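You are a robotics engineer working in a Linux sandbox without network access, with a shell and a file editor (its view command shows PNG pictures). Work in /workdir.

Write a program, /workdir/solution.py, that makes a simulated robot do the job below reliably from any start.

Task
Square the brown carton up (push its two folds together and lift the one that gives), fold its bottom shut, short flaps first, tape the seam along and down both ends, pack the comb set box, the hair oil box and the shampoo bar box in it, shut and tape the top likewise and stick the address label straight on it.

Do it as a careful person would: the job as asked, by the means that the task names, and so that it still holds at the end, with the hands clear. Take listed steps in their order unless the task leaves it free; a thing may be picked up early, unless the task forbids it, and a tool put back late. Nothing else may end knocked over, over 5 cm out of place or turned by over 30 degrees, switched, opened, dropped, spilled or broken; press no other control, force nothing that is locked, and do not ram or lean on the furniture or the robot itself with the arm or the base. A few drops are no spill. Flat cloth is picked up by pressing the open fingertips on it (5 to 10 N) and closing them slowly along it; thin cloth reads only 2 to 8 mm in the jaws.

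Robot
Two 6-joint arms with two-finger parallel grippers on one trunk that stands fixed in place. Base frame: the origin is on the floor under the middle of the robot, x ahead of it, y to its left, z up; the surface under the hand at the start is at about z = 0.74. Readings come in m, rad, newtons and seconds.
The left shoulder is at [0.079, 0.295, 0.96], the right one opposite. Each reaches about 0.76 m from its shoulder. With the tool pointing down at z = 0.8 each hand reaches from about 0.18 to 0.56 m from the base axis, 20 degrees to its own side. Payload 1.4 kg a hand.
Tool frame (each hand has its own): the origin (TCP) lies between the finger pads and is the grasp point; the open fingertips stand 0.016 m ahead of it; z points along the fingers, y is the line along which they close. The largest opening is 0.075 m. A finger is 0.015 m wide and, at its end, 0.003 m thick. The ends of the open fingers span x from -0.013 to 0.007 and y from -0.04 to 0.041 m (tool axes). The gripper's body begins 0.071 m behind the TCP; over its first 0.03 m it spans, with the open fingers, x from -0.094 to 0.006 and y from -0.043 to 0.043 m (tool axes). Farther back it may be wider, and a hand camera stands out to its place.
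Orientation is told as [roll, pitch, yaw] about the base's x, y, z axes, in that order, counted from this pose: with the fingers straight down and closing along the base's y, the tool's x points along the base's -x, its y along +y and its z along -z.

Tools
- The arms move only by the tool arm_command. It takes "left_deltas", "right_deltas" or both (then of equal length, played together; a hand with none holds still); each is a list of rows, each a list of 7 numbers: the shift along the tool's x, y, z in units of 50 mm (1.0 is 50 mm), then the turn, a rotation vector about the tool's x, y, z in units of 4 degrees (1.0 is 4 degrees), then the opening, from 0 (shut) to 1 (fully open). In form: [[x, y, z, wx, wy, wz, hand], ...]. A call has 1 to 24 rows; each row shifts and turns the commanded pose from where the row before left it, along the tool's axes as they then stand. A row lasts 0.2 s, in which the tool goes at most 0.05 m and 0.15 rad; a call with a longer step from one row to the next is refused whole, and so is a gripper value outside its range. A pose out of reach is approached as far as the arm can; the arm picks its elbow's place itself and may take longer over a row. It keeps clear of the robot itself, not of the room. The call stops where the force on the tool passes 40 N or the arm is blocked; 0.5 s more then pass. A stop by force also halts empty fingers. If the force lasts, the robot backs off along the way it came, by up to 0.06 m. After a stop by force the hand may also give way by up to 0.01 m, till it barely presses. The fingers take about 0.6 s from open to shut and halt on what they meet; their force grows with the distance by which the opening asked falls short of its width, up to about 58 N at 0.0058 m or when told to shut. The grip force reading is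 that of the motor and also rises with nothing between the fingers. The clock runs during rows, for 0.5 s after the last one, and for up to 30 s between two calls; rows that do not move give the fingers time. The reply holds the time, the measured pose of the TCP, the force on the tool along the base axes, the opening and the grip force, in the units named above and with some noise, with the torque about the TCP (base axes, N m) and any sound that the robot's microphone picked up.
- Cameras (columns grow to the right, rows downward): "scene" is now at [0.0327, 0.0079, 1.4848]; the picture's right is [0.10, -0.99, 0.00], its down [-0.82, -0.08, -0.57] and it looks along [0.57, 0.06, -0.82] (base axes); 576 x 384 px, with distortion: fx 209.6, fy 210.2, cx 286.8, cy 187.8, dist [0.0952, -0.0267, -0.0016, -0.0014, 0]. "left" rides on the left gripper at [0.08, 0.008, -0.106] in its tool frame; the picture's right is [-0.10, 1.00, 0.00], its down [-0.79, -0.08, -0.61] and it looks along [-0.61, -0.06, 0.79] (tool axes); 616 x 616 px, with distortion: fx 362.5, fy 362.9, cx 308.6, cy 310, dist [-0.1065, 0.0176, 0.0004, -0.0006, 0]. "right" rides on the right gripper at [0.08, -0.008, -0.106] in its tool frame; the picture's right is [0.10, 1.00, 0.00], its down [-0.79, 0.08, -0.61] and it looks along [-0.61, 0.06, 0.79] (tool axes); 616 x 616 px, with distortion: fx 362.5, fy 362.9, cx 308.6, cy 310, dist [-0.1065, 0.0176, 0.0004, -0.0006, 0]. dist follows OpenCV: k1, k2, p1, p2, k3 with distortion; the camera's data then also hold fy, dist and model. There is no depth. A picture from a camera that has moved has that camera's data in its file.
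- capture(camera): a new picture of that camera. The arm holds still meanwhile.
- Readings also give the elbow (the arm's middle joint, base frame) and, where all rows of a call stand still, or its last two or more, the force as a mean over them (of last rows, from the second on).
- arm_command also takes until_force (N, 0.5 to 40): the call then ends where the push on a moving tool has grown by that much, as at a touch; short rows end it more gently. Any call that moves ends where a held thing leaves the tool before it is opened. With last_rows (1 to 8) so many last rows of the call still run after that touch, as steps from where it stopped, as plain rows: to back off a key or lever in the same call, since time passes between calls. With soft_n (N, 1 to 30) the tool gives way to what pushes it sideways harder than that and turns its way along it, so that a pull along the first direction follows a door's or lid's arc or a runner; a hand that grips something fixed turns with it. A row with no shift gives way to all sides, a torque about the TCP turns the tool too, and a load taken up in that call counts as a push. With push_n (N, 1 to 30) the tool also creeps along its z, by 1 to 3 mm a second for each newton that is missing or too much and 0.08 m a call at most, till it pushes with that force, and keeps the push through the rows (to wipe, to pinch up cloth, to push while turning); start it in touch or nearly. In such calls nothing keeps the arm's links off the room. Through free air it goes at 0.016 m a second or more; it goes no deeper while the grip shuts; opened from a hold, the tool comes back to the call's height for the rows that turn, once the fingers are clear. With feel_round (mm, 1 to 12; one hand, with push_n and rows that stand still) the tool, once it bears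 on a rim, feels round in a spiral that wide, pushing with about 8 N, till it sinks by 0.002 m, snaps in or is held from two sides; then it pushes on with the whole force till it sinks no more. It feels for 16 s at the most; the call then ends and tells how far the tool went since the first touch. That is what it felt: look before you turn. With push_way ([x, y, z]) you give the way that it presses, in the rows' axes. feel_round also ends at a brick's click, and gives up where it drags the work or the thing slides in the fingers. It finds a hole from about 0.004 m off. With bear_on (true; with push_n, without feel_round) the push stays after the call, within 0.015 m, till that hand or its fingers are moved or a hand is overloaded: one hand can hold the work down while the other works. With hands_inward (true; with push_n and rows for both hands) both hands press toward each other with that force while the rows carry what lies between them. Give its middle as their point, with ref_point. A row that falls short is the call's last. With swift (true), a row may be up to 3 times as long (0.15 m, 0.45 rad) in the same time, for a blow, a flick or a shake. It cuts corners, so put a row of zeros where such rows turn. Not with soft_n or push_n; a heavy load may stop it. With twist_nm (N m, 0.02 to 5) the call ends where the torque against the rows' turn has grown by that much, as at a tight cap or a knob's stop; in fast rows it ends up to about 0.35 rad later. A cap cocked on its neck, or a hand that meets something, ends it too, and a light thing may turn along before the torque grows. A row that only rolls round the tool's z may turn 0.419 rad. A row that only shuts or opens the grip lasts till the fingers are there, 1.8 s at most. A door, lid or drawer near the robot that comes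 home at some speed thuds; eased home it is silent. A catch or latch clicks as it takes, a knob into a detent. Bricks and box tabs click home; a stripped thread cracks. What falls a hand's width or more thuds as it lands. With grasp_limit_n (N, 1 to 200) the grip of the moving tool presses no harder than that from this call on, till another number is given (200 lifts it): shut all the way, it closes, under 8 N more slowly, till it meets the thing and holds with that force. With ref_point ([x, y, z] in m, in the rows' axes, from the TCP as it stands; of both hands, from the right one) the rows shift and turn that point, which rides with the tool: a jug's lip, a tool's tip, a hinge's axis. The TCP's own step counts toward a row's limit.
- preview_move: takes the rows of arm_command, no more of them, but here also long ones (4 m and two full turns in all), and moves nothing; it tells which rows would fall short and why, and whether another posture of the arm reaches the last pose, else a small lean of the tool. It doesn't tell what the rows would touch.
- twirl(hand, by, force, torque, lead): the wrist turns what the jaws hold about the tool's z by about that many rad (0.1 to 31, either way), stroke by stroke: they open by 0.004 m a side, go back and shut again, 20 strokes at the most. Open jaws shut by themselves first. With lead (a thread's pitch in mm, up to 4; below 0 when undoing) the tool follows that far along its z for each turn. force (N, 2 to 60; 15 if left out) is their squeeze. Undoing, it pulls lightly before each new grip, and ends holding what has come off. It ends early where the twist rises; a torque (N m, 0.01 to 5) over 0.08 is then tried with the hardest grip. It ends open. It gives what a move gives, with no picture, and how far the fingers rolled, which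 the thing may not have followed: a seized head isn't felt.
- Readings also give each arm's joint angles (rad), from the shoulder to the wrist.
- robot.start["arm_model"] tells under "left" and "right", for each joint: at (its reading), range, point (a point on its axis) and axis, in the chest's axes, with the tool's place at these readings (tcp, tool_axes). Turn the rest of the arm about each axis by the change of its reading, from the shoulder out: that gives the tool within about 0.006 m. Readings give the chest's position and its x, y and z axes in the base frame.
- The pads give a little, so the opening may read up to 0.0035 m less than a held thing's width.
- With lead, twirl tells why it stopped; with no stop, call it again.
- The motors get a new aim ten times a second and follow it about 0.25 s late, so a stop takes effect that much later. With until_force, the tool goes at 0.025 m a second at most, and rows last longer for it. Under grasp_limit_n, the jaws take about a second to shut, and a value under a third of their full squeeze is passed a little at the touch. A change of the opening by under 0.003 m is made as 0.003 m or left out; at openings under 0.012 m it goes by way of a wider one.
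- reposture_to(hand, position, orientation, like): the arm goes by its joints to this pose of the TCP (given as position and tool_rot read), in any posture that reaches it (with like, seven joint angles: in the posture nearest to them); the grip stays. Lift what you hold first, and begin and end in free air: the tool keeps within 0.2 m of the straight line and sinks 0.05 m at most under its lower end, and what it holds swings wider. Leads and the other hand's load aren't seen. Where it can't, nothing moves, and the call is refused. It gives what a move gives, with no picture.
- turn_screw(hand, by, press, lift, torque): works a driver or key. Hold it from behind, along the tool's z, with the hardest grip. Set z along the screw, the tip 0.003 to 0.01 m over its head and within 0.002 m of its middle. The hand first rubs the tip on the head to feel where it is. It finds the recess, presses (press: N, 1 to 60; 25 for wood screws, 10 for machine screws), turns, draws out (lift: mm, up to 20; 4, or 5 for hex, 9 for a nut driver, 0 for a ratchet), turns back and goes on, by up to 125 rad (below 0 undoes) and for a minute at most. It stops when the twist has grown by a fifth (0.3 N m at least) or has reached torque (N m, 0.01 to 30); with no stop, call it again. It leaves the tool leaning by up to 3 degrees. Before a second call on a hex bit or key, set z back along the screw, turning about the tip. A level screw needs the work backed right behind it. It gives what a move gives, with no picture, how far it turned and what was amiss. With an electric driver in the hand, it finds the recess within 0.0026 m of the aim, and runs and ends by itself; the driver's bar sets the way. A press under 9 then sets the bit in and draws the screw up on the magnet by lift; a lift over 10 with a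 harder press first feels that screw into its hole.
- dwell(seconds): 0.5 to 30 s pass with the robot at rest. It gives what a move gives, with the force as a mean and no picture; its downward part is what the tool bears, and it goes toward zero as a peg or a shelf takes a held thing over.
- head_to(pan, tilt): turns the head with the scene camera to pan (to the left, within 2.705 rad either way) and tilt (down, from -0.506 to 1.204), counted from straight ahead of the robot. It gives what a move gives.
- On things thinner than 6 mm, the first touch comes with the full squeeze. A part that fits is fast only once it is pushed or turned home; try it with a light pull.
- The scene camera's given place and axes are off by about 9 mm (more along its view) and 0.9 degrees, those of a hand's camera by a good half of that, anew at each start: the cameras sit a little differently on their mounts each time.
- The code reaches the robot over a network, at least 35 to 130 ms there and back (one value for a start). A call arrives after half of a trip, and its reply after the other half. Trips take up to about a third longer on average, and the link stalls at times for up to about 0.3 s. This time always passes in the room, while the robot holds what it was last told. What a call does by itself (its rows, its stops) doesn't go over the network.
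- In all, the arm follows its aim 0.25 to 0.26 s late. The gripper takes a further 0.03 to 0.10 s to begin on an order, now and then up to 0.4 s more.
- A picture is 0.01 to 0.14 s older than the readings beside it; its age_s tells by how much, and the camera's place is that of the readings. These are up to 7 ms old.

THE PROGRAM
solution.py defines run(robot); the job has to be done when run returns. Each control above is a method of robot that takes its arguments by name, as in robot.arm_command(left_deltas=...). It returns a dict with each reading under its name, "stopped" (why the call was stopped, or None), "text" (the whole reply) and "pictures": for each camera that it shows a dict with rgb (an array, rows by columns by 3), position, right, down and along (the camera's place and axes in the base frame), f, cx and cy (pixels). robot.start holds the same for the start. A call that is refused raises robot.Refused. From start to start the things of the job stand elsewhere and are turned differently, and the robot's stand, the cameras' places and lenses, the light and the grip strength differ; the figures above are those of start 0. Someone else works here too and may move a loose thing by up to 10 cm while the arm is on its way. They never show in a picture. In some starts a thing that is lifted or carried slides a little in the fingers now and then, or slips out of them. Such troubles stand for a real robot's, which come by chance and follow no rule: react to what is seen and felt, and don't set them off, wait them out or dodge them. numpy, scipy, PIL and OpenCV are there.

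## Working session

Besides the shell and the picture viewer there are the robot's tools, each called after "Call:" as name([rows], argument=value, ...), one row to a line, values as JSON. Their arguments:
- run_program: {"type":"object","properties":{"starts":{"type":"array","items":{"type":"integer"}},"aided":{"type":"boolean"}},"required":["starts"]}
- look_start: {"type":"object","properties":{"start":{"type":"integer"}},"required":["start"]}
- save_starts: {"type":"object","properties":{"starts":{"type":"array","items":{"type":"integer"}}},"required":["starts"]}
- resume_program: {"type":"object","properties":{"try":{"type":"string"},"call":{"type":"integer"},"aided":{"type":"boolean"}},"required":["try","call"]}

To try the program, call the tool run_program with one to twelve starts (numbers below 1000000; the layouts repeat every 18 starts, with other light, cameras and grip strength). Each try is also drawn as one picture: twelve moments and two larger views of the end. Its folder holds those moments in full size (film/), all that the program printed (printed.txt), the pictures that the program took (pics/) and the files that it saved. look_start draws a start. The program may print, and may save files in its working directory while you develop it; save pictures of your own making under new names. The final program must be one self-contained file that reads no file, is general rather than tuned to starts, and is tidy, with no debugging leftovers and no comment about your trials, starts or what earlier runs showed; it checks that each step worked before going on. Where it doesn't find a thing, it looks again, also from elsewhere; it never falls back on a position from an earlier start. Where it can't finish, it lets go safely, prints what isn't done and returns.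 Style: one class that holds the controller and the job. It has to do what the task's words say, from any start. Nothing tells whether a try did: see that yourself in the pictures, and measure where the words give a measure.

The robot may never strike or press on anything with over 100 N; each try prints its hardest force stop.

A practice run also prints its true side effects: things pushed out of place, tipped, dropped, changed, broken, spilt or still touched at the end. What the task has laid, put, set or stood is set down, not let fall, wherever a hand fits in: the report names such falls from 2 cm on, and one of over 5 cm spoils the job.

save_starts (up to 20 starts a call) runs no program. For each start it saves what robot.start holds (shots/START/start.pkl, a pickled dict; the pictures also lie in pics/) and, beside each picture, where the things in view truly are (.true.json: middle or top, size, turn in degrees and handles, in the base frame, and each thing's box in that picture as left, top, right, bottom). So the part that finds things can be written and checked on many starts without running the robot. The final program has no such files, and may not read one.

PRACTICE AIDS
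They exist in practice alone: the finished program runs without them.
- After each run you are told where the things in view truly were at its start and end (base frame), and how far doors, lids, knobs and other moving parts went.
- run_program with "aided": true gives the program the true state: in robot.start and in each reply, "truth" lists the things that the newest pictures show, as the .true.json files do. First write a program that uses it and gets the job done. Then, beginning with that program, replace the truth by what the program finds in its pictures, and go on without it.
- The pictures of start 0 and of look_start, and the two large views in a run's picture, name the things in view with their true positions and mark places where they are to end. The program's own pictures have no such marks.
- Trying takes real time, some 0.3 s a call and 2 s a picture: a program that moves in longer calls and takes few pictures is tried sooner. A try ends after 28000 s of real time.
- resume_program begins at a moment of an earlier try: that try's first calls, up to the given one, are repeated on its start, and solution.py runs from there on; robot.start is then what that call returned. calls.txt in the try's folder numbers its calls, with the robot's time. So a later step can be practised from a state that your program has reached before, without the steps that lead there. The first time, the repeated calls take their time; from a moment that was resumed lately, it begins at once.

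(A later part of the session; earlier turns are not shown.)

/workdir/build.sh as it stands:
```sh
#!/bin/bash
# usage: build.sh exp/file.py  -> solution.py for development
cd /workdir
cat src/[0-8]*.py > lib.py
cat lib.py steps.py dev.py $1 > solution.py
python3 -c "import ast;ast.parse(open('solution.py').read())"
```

```bash
cd /workdir && cat dev.py steps.py exp/t9.py b.sh
```

```text
# development wrapper: logging, resume state
import pickle, time, os, sys
np.set_printoptions(precision=4, suppress=True, linewidth=200)
class Dev(CartonPacker):
    verbose=True
    def __init__(s, robot):
        s.n=0; s.log=[]
        if 'RESUME' in globals():
            s.robot=robot; s.state=robot.start
            run_,name=RESUME.split(); s.restore(f'/workdir/runs/{run_}/mark_{name}.pkl')
            if type(robot).__name__=='Fake': robot.st=dict(s.state)
        else: super().__init__(robot)
    def call(s,name,**k):
        t=time.time()
        r=super().call(name,**k); s.n+=1
        s.log.append((s.n,name,k,{a:b for a,b in r.items() if a not in('pictures',)},{h:s.aim[h].copy() for h in HANDS}))
        if r['stopped']: print('   lag',{h:(np.linalg.norm(s.command[h][:3,3]-s.reading(h)[:3,3]).round(3)) for h in HANDS})
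        for l in r['text'].split('\n'):
            if l.startswith('heard'): print(f'   #{s.n}',l)
        if 'truth' in r and r['truth']: s.truth={x['name']:x for x in r['truth']}
        if s.verbose and name=='arm_command':
            for h in HANDS:
                if h+'_deltas' in k:
                    T=s.tool(h)
                    print(f"#{s.n} {h[0]} t={r['time_s']} aim",s.aim[h][:3,3].round(3),'err',((T[:3,3]-s.aim[h][:3,3])*1000).round(1),np.degrees(T[:3,:3]@turn_between(s.aim[h],T)).round(1),'F',r[h+'_contact_force'],'w',r[h+'_gripper_width'],r[h+'_grasp_force'],(r['stopped'] or '')[:75])
            for l in r['text'].split('\n'):
                if not any(l.startswith(p) for p in('time_s','left_','right_','chest','head pan','left joints allow','right joints allow','stopped in','stops so far')): print('   TEXT',l)
        return r
    def play(s,rows,**o):
        for h,l in rows.items():
            m=[s.joints_for(h,f)[1] for _,_,f in l]
            if min(m)<0:
                i=int(np.argmin(m)); print('!!! UNREACHABLE',h,'row',i,'of',len(m),round(min(m),3),l[i][2][:3,3],s.joints_for(h,l[i][2])[0].round(2))
                if getattr(s,'strict',True): raise Failed('unreachable')
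        if type(s.robot).__name__=='Fake':
            worst={}
            for i in range(len(next(iter(rows.values())))):
                B={h:s.balls(h,*((rows[h][i][2],rows[h][i][0]) if h in rows else (s.aim[h],s.opening[h]))) for h in HANDS}
                if s.load['right'][0]>4:
                    G=(rows['right'][i][2] if 'right' in rows else s.aim['right'])@inverse(getattr(s,'g',pose((-.06,-.018,.022),down(0,5))))
                    B['right']=np.vstack([B['right'][0],apply(G,GUN[:,:3])]),np.r_[B['right'][1],GUN[:,3]]
                D=np.linalg.norm(B['left'][0][:,None]-B['right'][0],axis=2)-B['left'][1][:,None]-B['right'][1]
                g={'arms':(D.min()-.012,tuple(map(int,np.unravel_index(D.argmin(),D.shape))))}
                for h in rows:
                    g[h+' body']=(s.body_gap(h,*B[h])-.012,0)
                    for n,(F,size) in getattr(s,'obstacles',{}).items():
                        d=box_distance(B[h][0],F,size)-B[h][1]
                        if n=='table': d[[0,8]]=1
                        g[h+' '+n]=(d.min(),int(d.argmin()))
                for k,v in g.items():
                    if v[0]<worst.get(k,(0,))[0]: worst[k]=(round(float(v[0]),3),v[1],i)
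            if worst:
                import traceback
                print('!!! TIGHT',[f.line[:70] for f in traceback.extract_stack() if 'solution' in f.filename and f.name not in('play','move','run')][-1],worst)
        r=super().play(rows,**o)
        if r: print(f'#{s.n} STOPPED',r[:100],[l[:170] for l in s.state['text'].split('\n') if 'out of reach' in l])
        return r
    def cap(s,c):
        r=s.call('capture',camera=c); return r['pictures'][c]
    def tell(s,*names,cam='scene'):
        if cam: s.cap(cam)
        out=[]
        for n,t in getattr(s,'truth',{}).items():
            if 'now' in t: out.append(f"{''.join(w[0] for w in n.split()[2:4])}={t['now']:.1f}")
            elif n=='brown carton' or any(k in n for k in names): out.append(f"{n} {t.get('centre')} yaw {t.get('yaw')} tilt {t.get('tilt')}")
        print(f'   #{s.n} TRUTH',' '.join(sorted(out)))
    def mark(s,name):
        d={k:v for k,v in s.__dict__.items() if k not in('robot','log','verbose')}; d['state']={k:v for k,v in s.state.items() if k!='pictures'}
        pickle.dump(d,open(f'mark_{name}.pkl','wb')); print(f'=== MARK {name} at call {s.n}')
    def restore(s,path):
        s.working_point={h:TIP for h in HANDS}; s.load={h:(0.,TIP) for h in HANDS}
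        s.__dict__.update(pickle.load(open(path,'rb')))
    def done(s):
        pickle.dump(s.log,open('log.pkl','wb'))
def run(robot):
    c=Dev(robot)
    try: experiment(c)
    finally: c.done()
def begin(c,n=0):
    c.errors=pickle.load(open(f'/workdir/tmp/err_{n}.pkl','rb'))
    for h in HANDS: c.aim[h]=c.tool(h)
def finger(point,R,y=0.0):
    return pose(np.asarray(point,float)-R@(TIP+(0,y,0)),R)
def angles(c,cam='scene',allof=False):
    if cam: c.cap(cam)
    t=c.truth; w=[v['now'] if 'back' not in n else 180-v['now'] for n,v in t.items() if n.endswith('wall')]
    s=' '.join(sorted(f"{''.join(w[0] for w in n.split()[2:4])}={v['now']:.0f}" for n,v in t.items() if n.endswith('flap') and (allof or abs(v['now'])>.5)))
    b=t.get('brown carton',{})
    return f"W={w[0] if w else -1:.1f} {s} C={b.get('centre')} {b.get('yaw')}/{b.get('tilt')}"
ROLLER=np.array([.142,-.053,.029])
GUN=np.array([(.142,-.053,z,.013) for z in(.012,.042)]+[(.125,-.03,z,.014) for z in (.012,.042)]+[(.038+.03*np.cos(a),.008+.03*np.sin(a),.027,.028) for a in np.arange(6)*np.pi/3]+[(x,-.018,.029,.016) for x in(-.05,-.08,-.11,-.14)])
def gun_pose(point,travel,up,phi):
    """gun frame with the roller's centre at point, on a surface with this outward normal"""
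    n=-unit(up); t=unit(travel); z=np.cross(t,n)
    R=np.column_stack([n,-t,z])@rot(Z,-phi)
    return pose(np.asarray(point,float)-R@ROLLER,R)
def route(c,h,goal,n=None):
    a=c.motor_angles(h,c.aim[h]);b=c.motor_angles(h,goal)
    n=n or max(2,int(np.abs(a-b).max()/.1)+1)
    return [c.true_pose(h,a+(b-a)*t) for t in np.arange(1,n)/n]+[goal]

def felt(c,h):
    """force that the working point exerts, from the springs' deflection"""
    q=c.joints_for(h,c.reading(h))[0];qc=c.joints_for(h,c.command[h])[0]
    tau=(qc-q)*JOINT_STIFFNESS-c.torques(h,q,(c.load[h][0]*Z,c.load[h][1]))
    J=np.column_stack([c.torques(h,q,(e,c.working_point[h])) for e in np.eye(3)]);w=1/(JOINT_FRICTION*JOINT_STIFFNESS)
    f=np.linalg.lstsq(J*w[:,None],tau*w,rcond=None)[0]
    return f.round(1),(tau-J@f).round(2)
def front(c):
    """frame C of the lying carton from the truth"""
    c.cap('scene');b=c.truth['brown carton'];return pose((*b['centre'][:2],.74),rot(Z,b['yaw']+90))
def both(f): return {h:f(SIDE[h]) for h in HANDS}

def obstacles(c,n=0):
    import glob,json
    T={t['name']:t for f in glob.glob(f'/workdir/shots/{n}/pics/*.true.json') for t in json.load(open(f))['things']}
    T.setdefault('red tape gun',dict(centre=[.483,-.404,.77],yaw=2))
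    def fr(k): return pose(T[k]['centre'],rot(Z,T[k]['yaw']))
    c.obstacles={k.split()[0]:(fr(k),T[k]['size']) for k in('comb set box','hair oil box','shampoo bar box','label feeder')}
    G=fr('red tape gun');G[2,3]=.74
    c.obstacles.update(roll=(G@pose((.038,.008,.027)),(.1,.1,.054)),head=(G@pose((.12,-.04,.027)),(.07,.05,.054)),handle=(G@pose((-.09,-.018,.023)),(.125,.021,.046)),table=(pose((0,0,.64)),(4,4,.2)),wall=(pose((0,.57,1)),(4,.2,2)))
    b=T['brown carton'];c.obstacles['leaflet']=(pose((*b['centre'][:2],.74),rot(Z,b['yaw']+90))@pose((.35,-.19,.12)),(.12,.4,.24))
def stand(c,cam='scene'):
    """centre frame (on the table, y along the seam) of the standing carton, from the truth"""
    c.cap(cam);t=c.truth;b=t['brown carton'];W=[v['now'] if 'back' not in n else 180-v['now'] for n,v in t.items() if n.endswith('wall')][0]
    yaw=(b['yaw']+180)%180-90
    F=pose((*b['centre'][:2],.74),rot(Z,yaw));m=[v for n,v in t.items() if n.split()[2:3] in(['left'],['right'],['back'])][0]['centre']
    return F@pose((np.sign(apply(inverse(F),m)[0])*.0865,0,0))
def fake(c): return type(c.robot).__name__=='Fake'
def park(c,*hands):
    c.move(**{h:route(c,h,pose((.27,.33*SIDE[h],1.03),down(0,15))) for h in hands})
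def peek_pose(c,h,target,direction,dist=.2):
    d=unit(direction);best=None
    for a in range(0,360,10):
        R0=tool_axes(d,unit(np.cross(d,(.3,.5,.8))))@rot(Z,a)@rot(Y,18)
        T=pose(np.asarray(target)-dist*d-R0@(.08,0,-.106),R0);m=c.reach(h,[T])
        B=c.balls(h,T,.075);m=min(m,.3,10*c.body_gap(h,*B),10*(B[0][:,2]-B[1]-.76).min())-.02*(R0[:,0]@Z<0)
        if best is None or m>best[0]: best=m,T
    return best[1]
def peek(c,h,target,direction,dist=.2):
    c.move(**{h:[(f,.075) for f in route(c,h,peek_pose(c,h,target,direction,dist))]});c.cap(h)
import inspect
EXP0=inspect.currentframe().f_lineno

def grip(c,h,width,limit=200):
    c.opening[h]=width
    return c.call('arm_command',**{h+'_deltas':[[0,0,0,0,0,0,width/FULL_OPENING]]},grasp_limit_n=limit)
def brief(c,tag,hands=HANDS): print(tag,*[f"{h[0]} {(c.miss(h)*1e3).round(0)} {felt(c,h)[0]}" for h in hands])
def rep(c,tag,hands=HANDS): print(tag,angles(c),*[f"{h[0]} {(c.miss(h)*1e3).round(0)} {felt(c,h)[0]}" for h in hands])
def flip_up(c,C,S):
    h='right'
    def hand(P,t,e,back=0.):
        H=apply(pose((0,0,0),rot(Y,t)),(-.185,0,.1715))
        return P@pose(H,rot(Y,e))@pose((-.062-back,0,0),rot(Y,-90)@down(90,0)@rot(Y,-30))
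    P=C@pose((.135,0,0));Q=S@pose((-.0865,0,0))
    c.move(right=[(f,.075) for f in route(c,h,shifted(hand(P,0,16,.06),(0,0,.06)))])
    c.move(right=hand(P,0,16,.05));c.settle(h)
    c.move(right=hand(P,0,16),speed=.5);c.settle(h)
    grip(c,h,0.,30);rep(c,'shut',[h])
    c.move(right=[shifted(hand(P,16,16),(0,0,.0)),shifted(hand(P,30,30),(0,0,.02)),shifted(hand(Q,50,50),(0,0,.02)),shifted(hand(Q,70,70),(0,0,.015))],speed=.6);rep(c,'carried',[h])
    c.move(right=(hand(Q,70,70),-2*Z),speed=.4);rep(c,'70',[h])
    c.move(right=[hand(Q,80,72),hand(Q,90,74)],speed=.4);rep(c,'90',[h])
    c.move(right=0*Z);grip(c,h,.05);c.move(right=[hand(Q,90,68,.015),shifted(hand(Q,90,55,.02),(0,0,.05)),shifted(hand(Q,90,50,.02),(0,0,.08))])
    park(c,h);rep(c,'free',[])
def short_flaps(c,S,H):
    def short(s,a,r=.065,off=.005,f=0.):
        return S@tip_at(np.array([0,s*.122,H-.003])+rot(X,s*a)@(0,s*off,r),rot(Y,-np.interp(a,[0,90],[22,12]))@down(-90*s,np.interp(a,[90,156],[35,16]))),S[:3,:3]@rot(X,s*a)@(0,-s*f,0)
    c.move(**{h:[(f,0.) for f in route(c,h,short(SIDE[h],0,.11,.04)[0])] for h in HANDS})
    c.move(**both(lambda s:short(s,0,.065,.02)));c.settle(*HANDS)
    c.move(**both(lambda s:[short(s,a,f=4.*(a>0)) for a in [*range(0,151,15),156]]),speed=.6);c.call('dwell',seconds=8);rep(c,'150')
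    c.move(**both(lambda s:[short(s,a) for a in(135,120,105,90,70,50)]+[short(s,0,.11,.03)]));rep(c,'free',[])
def long_flap(c,S,H,s,S2=None):
    h='left'
    def pinch(a,back=0.):
        return S@pose((-s*.0865,0,H),rot(Y,s*a))@pose((0,.106,.064),rot(X,-76)@down(-90,0))@pose((0,0,-back))
    c.move(left=[(f,.05) for f in route(c,h,pinch(0,.05))]);c.settle(h)
    c.move(left=pinch(0),speed=.6);c.settle(h)
    c.move(left=.015);grip(c,h,0.,30)
    if S2 is not None:
        S1=S;path=[]
        for t in(.25,.5,.75,1): S=blend(S1,S2,t);path.append(pinch(0))
        c.move(left=path,speed=.5);rep(c,'turned',[h])
    c.move(left=-3.5*Z);rep(c,'pinched',[h])
    c.move(left=[pinch(a) for a in(15,30,45)],speed=.6);rep(c,'45',[h])
    c.move(left=[pinch(a) for a in(60,80)],speed=.6);c.call('dwell',seconds=5);rep(c,'80',[h])
    c.move(left=[pinch(60),(pinch(46),0*Z)]);grip(c,h,.03)
    c.move(left=pinch(46,.06));rep(c,'free',[])
COM=np.array([.03,-.005,.027])
def take_gun(c,G,g):
    h='right';T=G@g
    c.move(right=[(f,.055) for f in route(c,h,shifted(T,(0,0,.09)))]);c.move(right=shifted(T,(0,0,.045)));c.settle(h)
    c.move(right=T,speed=.5);c.settle(h);c.move(right=.03);grip(c,h,0.,200)
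    c.load[h]=(4.2,apply(inverse(g),COM));c.working_point[h]=apply(inverse(g),ROLLER)
    c.move(right=shifted(T,(0,0,.025)),speed=.4)
def lay_gun(c,G,g):
    h='right';T=G@g
    c.move(right=shifted(T,(0,0,.025)),speed=.7);c.settle(h,tolerance=.003);c.move(right=shifted(T,(0,0,.002)),speed=.3)
    c.load[h]=(0.,TIP);c.working_point[h]=TIP;c.move(right=T,speed=.3);grip(c,h,.05);c.move(right=shifted(T,(0,0,.09)))
def gun_truth(c):
    c.cap('scene');t=c.truth.get('red tape gun')
    if t is None: c.cap('right');t=c.truth.get('red tape gun')
    print('gun',t['centre'],t['yaw'],t['tilt']);return pose((*t['centre'][:2],.74),rot(Z,t['yaw']))
def seam_pose(S,y,z,al,x=0.):
    R=np.column_stack([-Z,-Y,np.cross(Y,-Z)])@rot(Z,98-al)
    return S@pose(np.array([x,y,z])-R@ROLLER,R)

def solid(c,S,H): c.obstacles['carton']=(S@pose((0,0,H/2)),(.175,.246,H))
def tape(c,S,H,g,F=6.5,N=12):
    A=S[:3,:3];D=.05
    def hold(z,y=.075): return S@tip_at((0,y,H+.003+z),down(-90,27))
    def side(z): return S@tip_at((.062,0.01,H+.002+z),rot((-.64,.77,0),47)@down(-60,0))
    def gun(y,z,al,fy=0,fz=0): return seam_pose(S,y,z,al)@g,A@(0,fy,fz)
    c.move(left=[(f,.075) for f in route(c,'left',hold(.08))]);c.move(left=hold(.06));c.settle('left')
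    c.move(left=[(hold(.04),-3*Z),(hold(.02),-7*Z),(hold(.0),-N*Z,.06)],speed=.5);rep(c,'held',['left'])
    c.move(right=route(c,'right',gun(-.17,H+.03,90)[0]));c.move(right=gun(-.15,H-D,90));c.settle('right');c.mark('held')
    c.move(right=gun(-.135,H-D,90),speed=.2)
    c.move(right=gun(-.135,H-D,90,F),left=A@(0,-.65*F,-N),speed=.5);rep(c,'wall')
    c.move(right=gun(-.135,H-.004,90,F),speed=.2);rep(c,'edge')
    c.move(right=gun(-.135,H-.004,90,.5),left=-N*Z,speed=.5)
    c.move(right=[gun(-.134,H+.014,88),gun(-.116,H+.018,86)],speed=.4);brief(c,'over')
    c.move(right=gun(-.116,H+.013,86,0,-F),speed=.3);brief(c,'down')
    c.move(right=gun(-.045,H+.013,87,1,-F),speed=.3);rep(c,'mid')
    c.move(left=[(hold(0),0*Z),hold(.03,.085),(side(.025),0.)]);c.move(left=side(.01));c.move(left=side(0),speed=.3);c.move(left=-N*Z);rep(c,'side');c.mark('side')
    c.move(right=[gun(.03,H+.013,58,1,-F),gun(.112,H+.013,44,1,-F)],speed=.3);rep(c,'end')
    c.move(right=[gun(.116,H+.013,43),gun(.135,H+.012,42),gun(.138,H-.006,41),gun(.135,H-.006,41)],speed=.4);brief(c,'corner')
    c.move(right=gun(.135,H-.006,41,-F),left=A@(0,.55*F,-N),speed=.5);rep(c,'wall')
    c.move(right=gun(.135,H-D,41,-F),speed=.2);rep(c,'foot');c.mark('foot')
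    return gun,side
RESUME='057_start0 side'
def experiment(c):
    c.verbose=False
    S=c.S;H=.1865;g=c.g;A=S[:3,:3];F=6.5;N=12;D=.05
    def side(z): return S@tip_at((.062,0.01,H+.002+z),rot((-.64,.77,0),47)@down(-60,0))
    def gun(y,z,al,fy=0,fz=0): return seam_pose(S,y,z,al)@g,A@(0,fy,fz)
    c.move(right=[gun(.03,H+.013,58,1,-F),gun(.112,H+.013,44,1,-F)],speed=.3);brief(c,'end')
    c.move(right=[gun(.116,H+.013,43),gun(.137,H+.012,42),gun(.14,H-.018,41),gun(.135,H-.018,41)],speed=.4);brief(c,'corner')
    c.move(right=gun(.135,H-.018,41,-F,-1),left=A@(0,.55*F,-N),speed=.5);brief(c,'wall')
    c.move(right=gun(.135,H-D-.005,41,-F,-1),speed=.2);brief(c,'foot');c.mark('foot')
    for al in(50,56,62,68):
        c.move(right=gun(.123+max(.012,-.0275*np.cos(np.radians(al+63))),H-D-.005,al,-4),speed=.3);brief(c,al)
        if 'snap' in c.state['text']: break
    c.move(right=gun(.141,H-D,al),left=-12*Z,speed=.5);brief(c,'off')
    c.move(right=[gun(.16,H-D,al),gun(.16,H+.04,al)]);c.move(left=0*Z);c.move(left=side(.025));c.move(left=route(c,'left',pose((.4,.25,1.1),down(-20,30))));park(c,'left')
    c.move(right=gun(-.15,H+.05,80));G2=pose((.47,-.42,.74),rot(Z,66));c.move(right=route(c,'right',shifted(G2@g,(0,0,.15))))
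    lay_gun(c,G2,g);park(c,'right');c.mark('taped');c.cap('scene')
    peek(c,'left',apply(S,(0,.124,H-.03)),S[:3,:3]@(.1,-.8,-.45),.17);park(c,'left')
    peek(c,'right',apply(S,(0,-.124,H-.03)),S[:3,:3]@(.6,.5,-.45),.17)
#!/bin/bash
# build + dry run
cd /workdir; ./build.sh $1 && OMP_NUM_THREADS=1 python3 tmp/fake.py ${2:-0} 2>&1 | grep -E "!!!|Error|line " | cut -c1-200 | head -${3:-12}; echo built
```

```bash
cd /workdir && cat src/20_calib.py; cat exp/s1.py exp/e7.py exp/e7b.py; cat tmp/fake.py tmp/vis.py tmp/n.py build.sh v.sh p.sh
```

```text
    # ------------------------------------------------------------------ cameras

    @staticmethod
    def given_frame(picture):
        u, _, v = np.linalg.svd(np.column_stack([picture["right"], picture["down"], picture["along"]]))
        return pose(picture["position"], u @ v)

    def look(self, camera):
        return self.as_view(camera, self.call("capture", camera=camera)["pictures"][camera])

    def as_view(self, camera, picture):
        view = {"camera": camera, "rgb": np.asarray(picture["rgb"], np.uint8), "given": self.given_frame(picture),
                "dist": np.array(picture.get("dist", np.zeros(5)), float),
                "lens": np.array([[picture["f"], 0, picture["cx"]], [0, picture.get("fy", picture["f"]), picture["cy"]], [0, 0, 1]])}
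        if camera in HANDS:
            view["q"] = self.joints_for(camera, view["given"] @ inverse(self.mount[camera]))[0]
        view["frame"] = self.camera_frame(view, self.errors[camera])
        return view

    def camera_frame(self, view, errors):
        camera = view["camera"]
        base = self.true_pose(camera, view["q"], errors) @ self.mount[camera] if camera in HANDS else view["given"]
        return base @ pose(errors[-6:-3], cv2.Rodrigues(errors[-3:])[0])

    @staticmethod
    def project(view, points):
        """Pixels of points; NaN for those behind or far beside the camera."""
        local = apply(inverse(view["frame"]), points)
        with np.errstate(divide="ignore", invalid="ignore"):
            x, y = local[..., 0] / local[..., 2], local[..., 1] / local[..., 2]
            r2 = np.where((local[..., 2] > 0.01) & (x * x + y * y < 3.2), x * x + y * y, np.nan)
        k1, k2, p1, p2, k3 = view["dist"]
        radial = 1 + r2 * (k1 + r2 * (k2 + r2 * k3))
        bent = np.stack([x * radial + 2 * p1 * x * y + p2 * (r2 + 2 * x * x), y * radial + p1 * (r2 + 2 * y * y) + 2 * p2 * x * y], -1)
        return bent * np.diag(view["lens"])[:2] + view["lens"][:2, 2]

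    @staticmethod
    def sight_lines(view, pixels):
        """Unit directions of pixels, in the camera's axes."""
        pixels = np.asarray(pixels, float).reshape(-1, 1, 2)
        flat = cv2.undistortPointsIter(pixels, view["lens"], view["dist"], None, None, (3, 30, 1e-9))[:, 0]
        lines = np.column_stack([flat, np.ones(len(flat))])
        return lines / np.linalg.norm(lines, axis=1, keepdims=True)

    def on_level(self, view, pixels, height):
        """Where pixels lie if they show things at this height."""
        lines = self.sight_lines(view, pixels) @ view["frame"][:3, :3].T
        return view["frame"][:3, 3] + lines * ((height - view["frame"][2, 3]) / np.minimum(lines[:, 2:], -1e-3))

    # ------------------------------------------------------------------ self-calibration

    def tracks(self, views):
        """Features seen in three or more views: for each sighting its view, its feature and its sight line."""
        sift, equalise, lines, codes = cv2.SIFT_create(2000, contrastThreshold=0.015), cv2.createCLAHE(3, (6, 6)), [], []
        for view in views:
            zoom = 2 if view["camera"] == "scene" else 1
            grey = equalise.apply(cv2.cvtColor(view["rgb"], cv2.COLOR_RGB2GRAY))
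            keys, code = sift.detectAndCompute(cv2.resize(grey, None, fx=zoom, fy=zoom, interpolation=cv2.INTER_CUBIC), None)
            lines.append(self.sight_lines(view, (np.array([k.pt for k in keys]) + 0.25) / zoom - 0.5))
            codes.append(np.sqrt(code / code.sum(1, keepdims=True)))
        first, links = np.cumsum([0] + [len(c) for c in codes]), [np.zeros((0, 2), int)]
        for i, j in itertools.combinations(range(len(views)), 2):
            likeness = codes[i] @ codes[j].T
            rows, best = np.arange(len(likeness)), likeness.argmax(1)
            mutual, top = likeness.argmax(0)[best] == rows, likeness[rows, best]
            likeness[rows, best] = 0
            moved = np.linalg.norm(lines[i] - lines[j][best], axis=1) > 0.012
            rows = rows[mutual & moved & (1 - top < 0.64 * (1 - likeness.max(1)))]
            if len(rows) < 12:
                continue
            a, b = lines[i][rows], lines[j][best[rows]]
            inliers = cv2.findEssentialMat(a[:, :2] / a[:, 2:], b[:, :2] / b[:, 2:], np.eye(3), cv2.RANSAC, 0.999, 0.003)[1]
            if inliers is not None and inliers.sum() >= 12:
                rows = rows[inliers[:, 0] > 0]
                links.append(np.column_stack([first[i] + rows, first[j] + best[rows]]))
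        links = np.vstack(links)
        feature = connected_components(coo_matrix((np.ones(len(links)), links.T), (first[-1],) * 2), directed=False)[1]
        seen_in = np.repeat(np.arange(len(views)), np.diff(first))
        counts = np.zeros((feature.max() + 1, len(views)), int)
        np.add.at(counts, (feature, seen_in), 1)
        keep = ((counts.max(1) == 1) & (counts.sum(1) >= 3))[feature]
        return seen_in[keep], np.unique(feature[keep], return_inverse=True)[1], np.vstack(lines)[keep]

    def calibrate(self, views):
        """Find the offsets of joints, arm bases and cameras that make all views agree.

        Returns how many sightings of each camera do agree in the end.
        """
        seen_in, feature, lines = self.tracks(views)
        gather = coo_matrix((np.ones(len(feature)), (feature, np.arange(len(feature))))).tocsr()
        arm_spread = [0.01, 0.012, 0.015, 0.04, 0.03, 0.04] + [0.015] * 3 + [0.004, 0.004, 0.008] + [0.006] * 3
        spread = np.array(arm_spread * 2 + [0.007, 0.007, 0.012] + [0.01] * 3)
        usual = {h: pose((0.38, 0.17 * SIDE[h], 0.85), down()) for h in HANDS}
        usual_q = {h: self.joints_for(h, usual[h])[0] for h in HANDS}

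        def split(x):
            return dict(zip(HANDS + ("scene",), np.split(x * spread, [15, 30])))

        def misses(x, weights):
            frames = np.array([self.camera_frame(v, split(x)[v["camera"]]) for v in views])[seen_in]
            origins, along = frames[:, :3, 3], np.einsum("nij,nj->ni", frames[:, :3, :3], lines)
            across = (np.eye(3) - along[:, :, None] * along[:, None]) * weights[:, None, None] ** 2
            sums = (gather @ across.reshape(-1, 9)).reshape(-1, 3, 3) + 1e-12 * np.eye(3)
            points = np.linalg.solve(sums, (gather @ np.einsum("nij,nj->ni", across, origins))[..., None])[..., 0]
            ranges = np.linalg.norm(points[feature] - origins, axis=1)
            return (points[feature] - origins) / ranges[:, None] - along, ranges

        def residuals(x, trust, ranges):
            drift = [self.true_pose(h, usual_q[h], split(x)[h])[:3, 3] - usual[h][:3, 3] for h in HANDS]
            angles = misses(x, trust / ranges)[0] * trust[:, None]
            return np.concatenate([angles.ravel() / 0.004, x, np.ravel(drift) / 0.005])

        x, trust, ranges = np.zeros(36), np.ones(len(lines)), np.ones(len(lines))
        for scale in (0.06, 0.03, 0.015, 0.008, 0.005, 0.003, 0.003):
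            for _ in range(3):
                angles, ranges = misses(x, trust / ranges)
                trust = 1 / (1 + np.sum(angles ** 2, 1) / scale ** 2) * np.where(ranges > 0.12, 1, 1e-3)
            x = x + newton_step(lambda y: residuals(y, trust, ranges), x)
        self.errors = split(x)
        for view in views:
            view["frame"] = self.camera_frame(view, self.errors[view["camera"]])
        for h in HANDS:
            self.aim[h] = self.true_pose(h, self.joints_for(h, self.command[h])[0] - self.drag[h])
        cameras = np.array([v["camera"] for v in views])[seen_in]
        return {c: int(np.sum((trust > 0.5) & (cameras == c))) for c in self.errors}

RESUME='018_start0 sq'
def experiment(c):
    c.verbose=False;obstacles(c)
    C=pose((.489,-.035,.74),rot(Z,0))
    def R(a,r=.157,out=25,x=-.042): return C@finger((x,-.12-r*np.cos(np.radians(a)),r*np.sin(np.radians(a))),rot(X,out)@down(0,30),-.0385)
    def P(a,r=.145,off=.005): return C@tip_at(np.array([-.01,-.12,0])+rot(X,-a)@(0,-r,-off),rot(X,55)@down(0,20))
    def pin(x,y,z): return C@finger((x,y,z),tool_axes(rot(Z,-25)@rot(Y,48)@X,(0,1,0)))
    c.move(right=[R(100),R(110)],speed=.4);c.call('dwell',seconds=8)
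    c.move(right=[R(90),R(70),R(50),R(40),shifted(R(40),(0,-.05,.05))],speed=.7)
    c.move(left=[(shifted(c.aim['left'],(-.01,0,.015)),0*Z),pin(-.16,.02,.03)],right=(shifted(P(45),(0,-.13,.06)),0.))
    C=front(c)
    c.move(left=[pin(-.11,.03,.015)])
    c.move(left=(pin(-.11,.03,.006),-7*Z),speed=.4);print(angles(c))
    C=pose((.46,-.10,.74))
    c.move(left=pin(-.11,.03,.006),speed=.3);print(angles(c),felt(c,'left')[0],c.miss('left'))
    C=front(c)
    c.mark('dragged')
    c.move(right=[shifted(P(45),(0,-.05,0))],left=-9*Z)
    c.move(right=[P(a) for a in(45,60,75,90,105)],speed=.5);print(angles(c))
    c.move(right=[P(a) for a in(120,136)],speed=.5);print(angles(c))
    c.call('dwell',seconds=15);print(angles(c))
    c.move(right=[P(a) for a in(120,105,90,70)],speed=.5);print(angles(c))
    c.move(left=[(shifted(c.aim['left'],(-.01,0,.015)),0*Z),pin(-.17,.04,.05),pin(-.17,.2,.2)]);print(angles(c))
    c.mark('square')
def experiment(c):
    begin(c); c.verbose=False
    C=pose((.486,-.035,.74),rot(Z,1)); Xc=C[:3,0]
    RL=tool_axes(rot(Z,-10)@rot(Y,48)@X,(0,1,0))
    def L(x,z,y=-.02): return C@finger((x,y,z),RL)
    def R(y,z,out=35,x=-.03): return C@finger((x,y,z),rot(X,out)@down(0,25),-.0385)
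    def show(tag=''):
        print(tag,'tips',apply(inverse(C)@c.tool('left'),TIP).round(4),apply(inverse(C)@c.tool('right'),TIP+(0,-.0385,0)).round(4),c.force('left'),c.force('right'),angles(c))
    c.move(right=[R(-.308,.12)])
    c.move(left=[(C@finger((-.12,.1,.2),down(-10,30)),0.),L(-.15,.08)])
    c.move(left=L(-.15,.009),right=R(-.308,.02));c.settle(*HANDS)
    c.move(left=L(-.131,.009),speed=.2);show('in');c.cap('left')
    c.move(left=(L(-.131,.005),-8*Z),right=R(-.308,.003),speed=.3);show('pin');c.cap('left')
    c.move(right=R(-.288,.003),speed=.2);show('touch')
    c.mark('pin')
    for a in (5,12,25,45,60,75,90):
        r=.16
        c.move(right=R(-.12-r*np.cos(np.radians(a)),r*np.sin(np.radians(a))),speed=.4);show(a)
        if a in(12,45,90):c.cap('left')
    c.cap('right')
    c.mark('sq')
RESUME='017_start0 pin'
def experiment(c):
    c.verbose=False
    C=pose((.489,-.035,.74),rot(Z,0)); Xc=C[:3,0]
    def R(y,z,out=25,x=-.042): return C@finger((x,y,z),rot(X,out)@down(0,30),-.0385)
    def show(tag=''):
        print(tag,'tips',apply(inverse(C)@c.tool('left'),TIP).round(4),apply(inverse(C)@c.tool('right'),TIP+(0,-.0385,0)).round(4),c.force('left'),c.force('right'),angles(c))
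    c.move(right=[R(-.29,.05),R(-.303,.04)])
    c.move(right=R(-.303,.004),speed=.3);show('down')
    c.move(right=R(-.284,.004),speed=.2);show('touch');c.cap('right')
    c.mark('pin')
    for a in (5,12,25,45,60,75,90):
        r=.157
        c.move(right=R(-.12-r*np.cos(np.radians(a)),r*np.sin(np.radians(a))),speed=.4);show(a)
        if a in(12,45,90):c.cap('left')
    c.cap('right')
    c.mark('sq')
# dry run of solution.py against a kinematic dummy, to catch unreachable poses and typos
import sys,pickle,runpy,numpy as np,os
from scipy.spatial.transform import Rotation as Ro
os.makedirs('/tmp/fake',exist_ok=True); os.chdir('/tmp/fake')
class Fake:
    Refused=Exception
    def __init__(s,n):
        s.start=pickle.load(open(f'/workdir/shots/{n}/start.pkl','rb')); import glob,json; s.start['truth']=[t for f in glob.glob(f'/workdir/shots/{n}/pics/*.true.json') for t in json.load(open(f))['things']]; s.st=dict(s.start); s.st['text']='time_s'
    def arm_command(s,**k):
        s.st=dict(s.st)
        for h in('left','right'):
            R0=np.diag([-1.,1,-1]);p=np.array(s.st[h+'_position']);R=Ro.from_euler('xyz',s.st[h+'_tool_rot']).as_matrix()@R0
            for r in k.get(h+'_deltas',[]):
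                p=p+R@np.array(r[:3])*.05; R=R@Ro.from_rotvec(np.radians(np.array(r[3:6])*4)).as_matrix(); s.st[h+'_gripper_width']=r[6]*.075
            s.st[h+'_position']=list(p); s.st[h+'_tool_rot']=list(Ro.from_matrix(R@R0).as_euler('xyz'))
        return s.st
    def capture(s,camera): return dict(stopped=None,text='',pictures={camera:s.start['pictures'][camera]})
    def __getattr__(s,n): return lambda **k:s.st
g=runpy.run_path('/workdir/solution.py'); g['Dev'].verbose=False; g['Dev'].strict=False
g['run'](Fake(int(sys.argv[1]) if len(sys.argv)>1 else 0))
import sys,json,pickle,numpy as np,cv2
sys.path.insert(0,'/workdir')
from lib import *
from scipy.optimize import least_squares
np.set_printoptions(precision=4, suppress=True, linewidth=200)
def load(f):
    d=json.load(open(f.replace('.png','.json'))); d['rgb']=cv2.imread(f)[:,:,::-1].copy()
    for k in('position','right','down','along','dist'): d[k]=np.array(d[k],float)
    return d
def camT(d):
    R=np.column_stack([d['right'],d['down'],d['along']]); u,_,v=np.linalg.svd(R); return pose(d['position'],u@v)
def Kof(d): return np.array([[d['f'],0,d['cx']],[0,d['fy'],d['cy']],[0,0,1.]])
def proj(d,P,T=None):
    Q=apply(inverse(camT(d) if T is None else T),np.atleast_2d(P))
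    uv=cv2.projectPoints(Q,np.zeros(3),np.zeros(3),Kof(d),d['dist'])[0][:,0]
    uv[(Q[:,2]<.01)|(np.hypot(Q[:,0],Q[:,1])>1.9*Q[:,2])]=np.nan
    return uv
def boxedges(T,s):
    s=np.array(s)/2; E=[]
    for ax in range(3):
        for a in(-1,1):
            for b in(-1,1):
                p=np.zeros(3);p[(ax+1)%3]=a;p[(ax+2)%3]=b;q=p.copy();p[ax]=-1;q[ax]=1
                E.append(apply(T,[p*s,q*s]))
    return E
def draw(im,d,E,col=(0,255,0),T=None,k=1):
    for a,b in E:
        uv=(proj(d,np.linspace(a,b,12),T)+.5)*k-.5
        for p,q in zip(uv[:-1],uv[1:]):
            if np.isfinite(p).all() and np.isfinite(q).all(): cv2.line(im,tuple((p*16).astype(int)),tuple((q*16).astype(int)),col,1,cv2.LINE_AA,4)
def truth0(n):
    import glob;T={}
    for f in glob.glob(f'/workdir/shots/{n}/pics/*.true.json'):
        for t in json.load(open(f))['things']: T[t['name']]=t
    return T
def save(ims,cols=3,out='/workdir/tmp/m.png'):
    h=max(i.shape[0] for i in ims);w=max(i.shape[1] for i in ims)
    W=np.zeros((h*((len(ims)+cols-1)//cols),w*cols,3),np.uint8)
    for i,im in enumerate(ims): W[i//cols*h:i//cols*h+im.shape[0],i%cols*w:i%cols*w+im.shape[1]]=im
    cv2.imwrite(out,W[:,:,::-1])
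def cp(n=0):
    class R_: start=pickle.load(open(f'/workdir/shots/{n}/start.pkl','rb'))
    c=CartonPacker(R_)
    try: c.errors=pickle.load(open(f'/workdir/tmp/err_{n}.pkl','rb'))
    except Exception: pass
    return c
def getview(c,run,i):
    import glob
    f=glob.glob(f'/workdir/runs/{run}/pics/{i:03d}_*.png')[0]
    return c.as_view(f.split('_')[-1][:-4],load(f))
def ortho(v,F,xr,yr,res=.0004,grid=.01,gain=1.6):
    xs=np.arange(xr[1],xr[0],-res);ys=np.arange(yr[1],yr[0],-res)
    P=apply(F,np.stack(np.broadcast_arrays(xs[:,None],ys[None],0*xs[:,None]),-1))
    uv=np.nan_to_num(CartonPacker.project(v,P),nan=-9).astype(np.float32)
    im=np.clip(cv2.remap(v['rgb'],uv[...,0],uv[...,1],cv2.INTER_CUBIC)*gain,0,255).astype(np.uint8)
    for x in np.arange(np.ceil(xr[0]/grid),xr[1]/grid)*grid:
        for y in np.arange(np.ceil(yr[0]/grid),yr[1]/grid)*grid:
            i,j=int(round((xr[1]-x)/res)),int(round((yr[1]-y)/res)); big=abs(x/.05-round(x/.05))<1e-3 and abs(y/.05-round(y/.05))<1e-3
            cv2.circle(im,(j,i),2 if big else 0,(0,255,255),-1)
            if big: cv2.putText(im,f'{x*100:.0f},{y*100:.0f}',(j+3,i-3),0,.4,(0,255,255))
    return im
def tri(views,pix):
    A=np.zeros((3,3));b=np.zeros(3);L=[]
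    for v,p in zip(views,pix):
        d=v['frame'][:3,:3]@CartonPacker.sight_lines(v,p)[0];M=np.eye(3)-np.outer(d,d);A+=M;b+=M@v['frame'][:3,3];L.append((M,v['frame'][:3,3]))
    P=np.linalg.solve(A,b);return P,np.array([np.linalg.norm(M@(P-o)) for M,o in L])*1e3
# montage of the pictures that the last (resumed) run took itself: n.py cols width first_call [skip...]
import sys,glob,os,pickle
from PIL import Image,ImageDraw
d=os.environ.get('RUN') or sorted(glob.glob('/workdir/runs/*'))[-1]
L=pickle.load(open(d+'/log.pkl','rb'));n=sum(l[1]=='capture' for l in L)
fs=sorted(glob.glob(d+'/pics/*.png'))[-n:]
cols,w=int(sys.argv[1]),int(sys.argv[2])
if len(sys.argv)>3: fs=[fs[int(i)] for i in sys.argv[3:]]
W=Image.new('RGB',(w*cols,w*((len(fs)+cols-1)//cols)))
for i,f in enumerate(fs):
    im=Image.open(f).convert('RGB');im=im.crop((170,60,430,320)) if 'scene' in f else im.rotate(180)
    im=im.resize((w,w),Image.LANCZOS).point(lambda v:min(255,int(v*1.3)));ImageDraw.Draw(im).text((2,2),f.split('/')[-1],fill='yellow');W.paste(im,(i%cols*w,i//cols*w))
W.save('/workdir/tmp/m.png')
#!/bin/bash
# usage: build.sh exp/file.py  -> solution.py for development
cd /workdir
cat src/[0-8]*.py > lib.py
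cat lib.py steps.py dev.py $1 > solution.py
python3 -c "import ast;ast.parse(open('solution.py').read())"
#!/bin/bash
# v.sh cols width items...  ; item = pic number (14), fN = film moment, 'hands' = all hand pics, 'scenes'; RUN=dir to choose the run
d=${RUN:-$(ls -d /workdir/runs/* | tail -1)}; c=$1; w=$2; shift 2; rm -f /workdir/tmp/m.png; fs=()
for i in "$@"; do
 case $i in
  f*) fs+=($d/film/$(printf %02d ${i#f})_*.png);;
  hands) fs+=($(ls $d/pics/*_left.png $d/pics/*_right.png 2>/dev/null| grep -v /000_));;
  scenes) fs+=($(ls $d/pics/*_scene.png | grep -v /000_));;
  *) fs+=($(ls $d/pics/$(printf %03d $i)_*.png));;
 esac
done
python3 /workdir/tmp/mont.py $c $w "${fs[@]}"
#!/bin/bash
d=$(ls -d /workdir/runs/* | tail -1); echo $d; head -${1:-40} $d/printed.txt | cut -c1-${2:-220}
```

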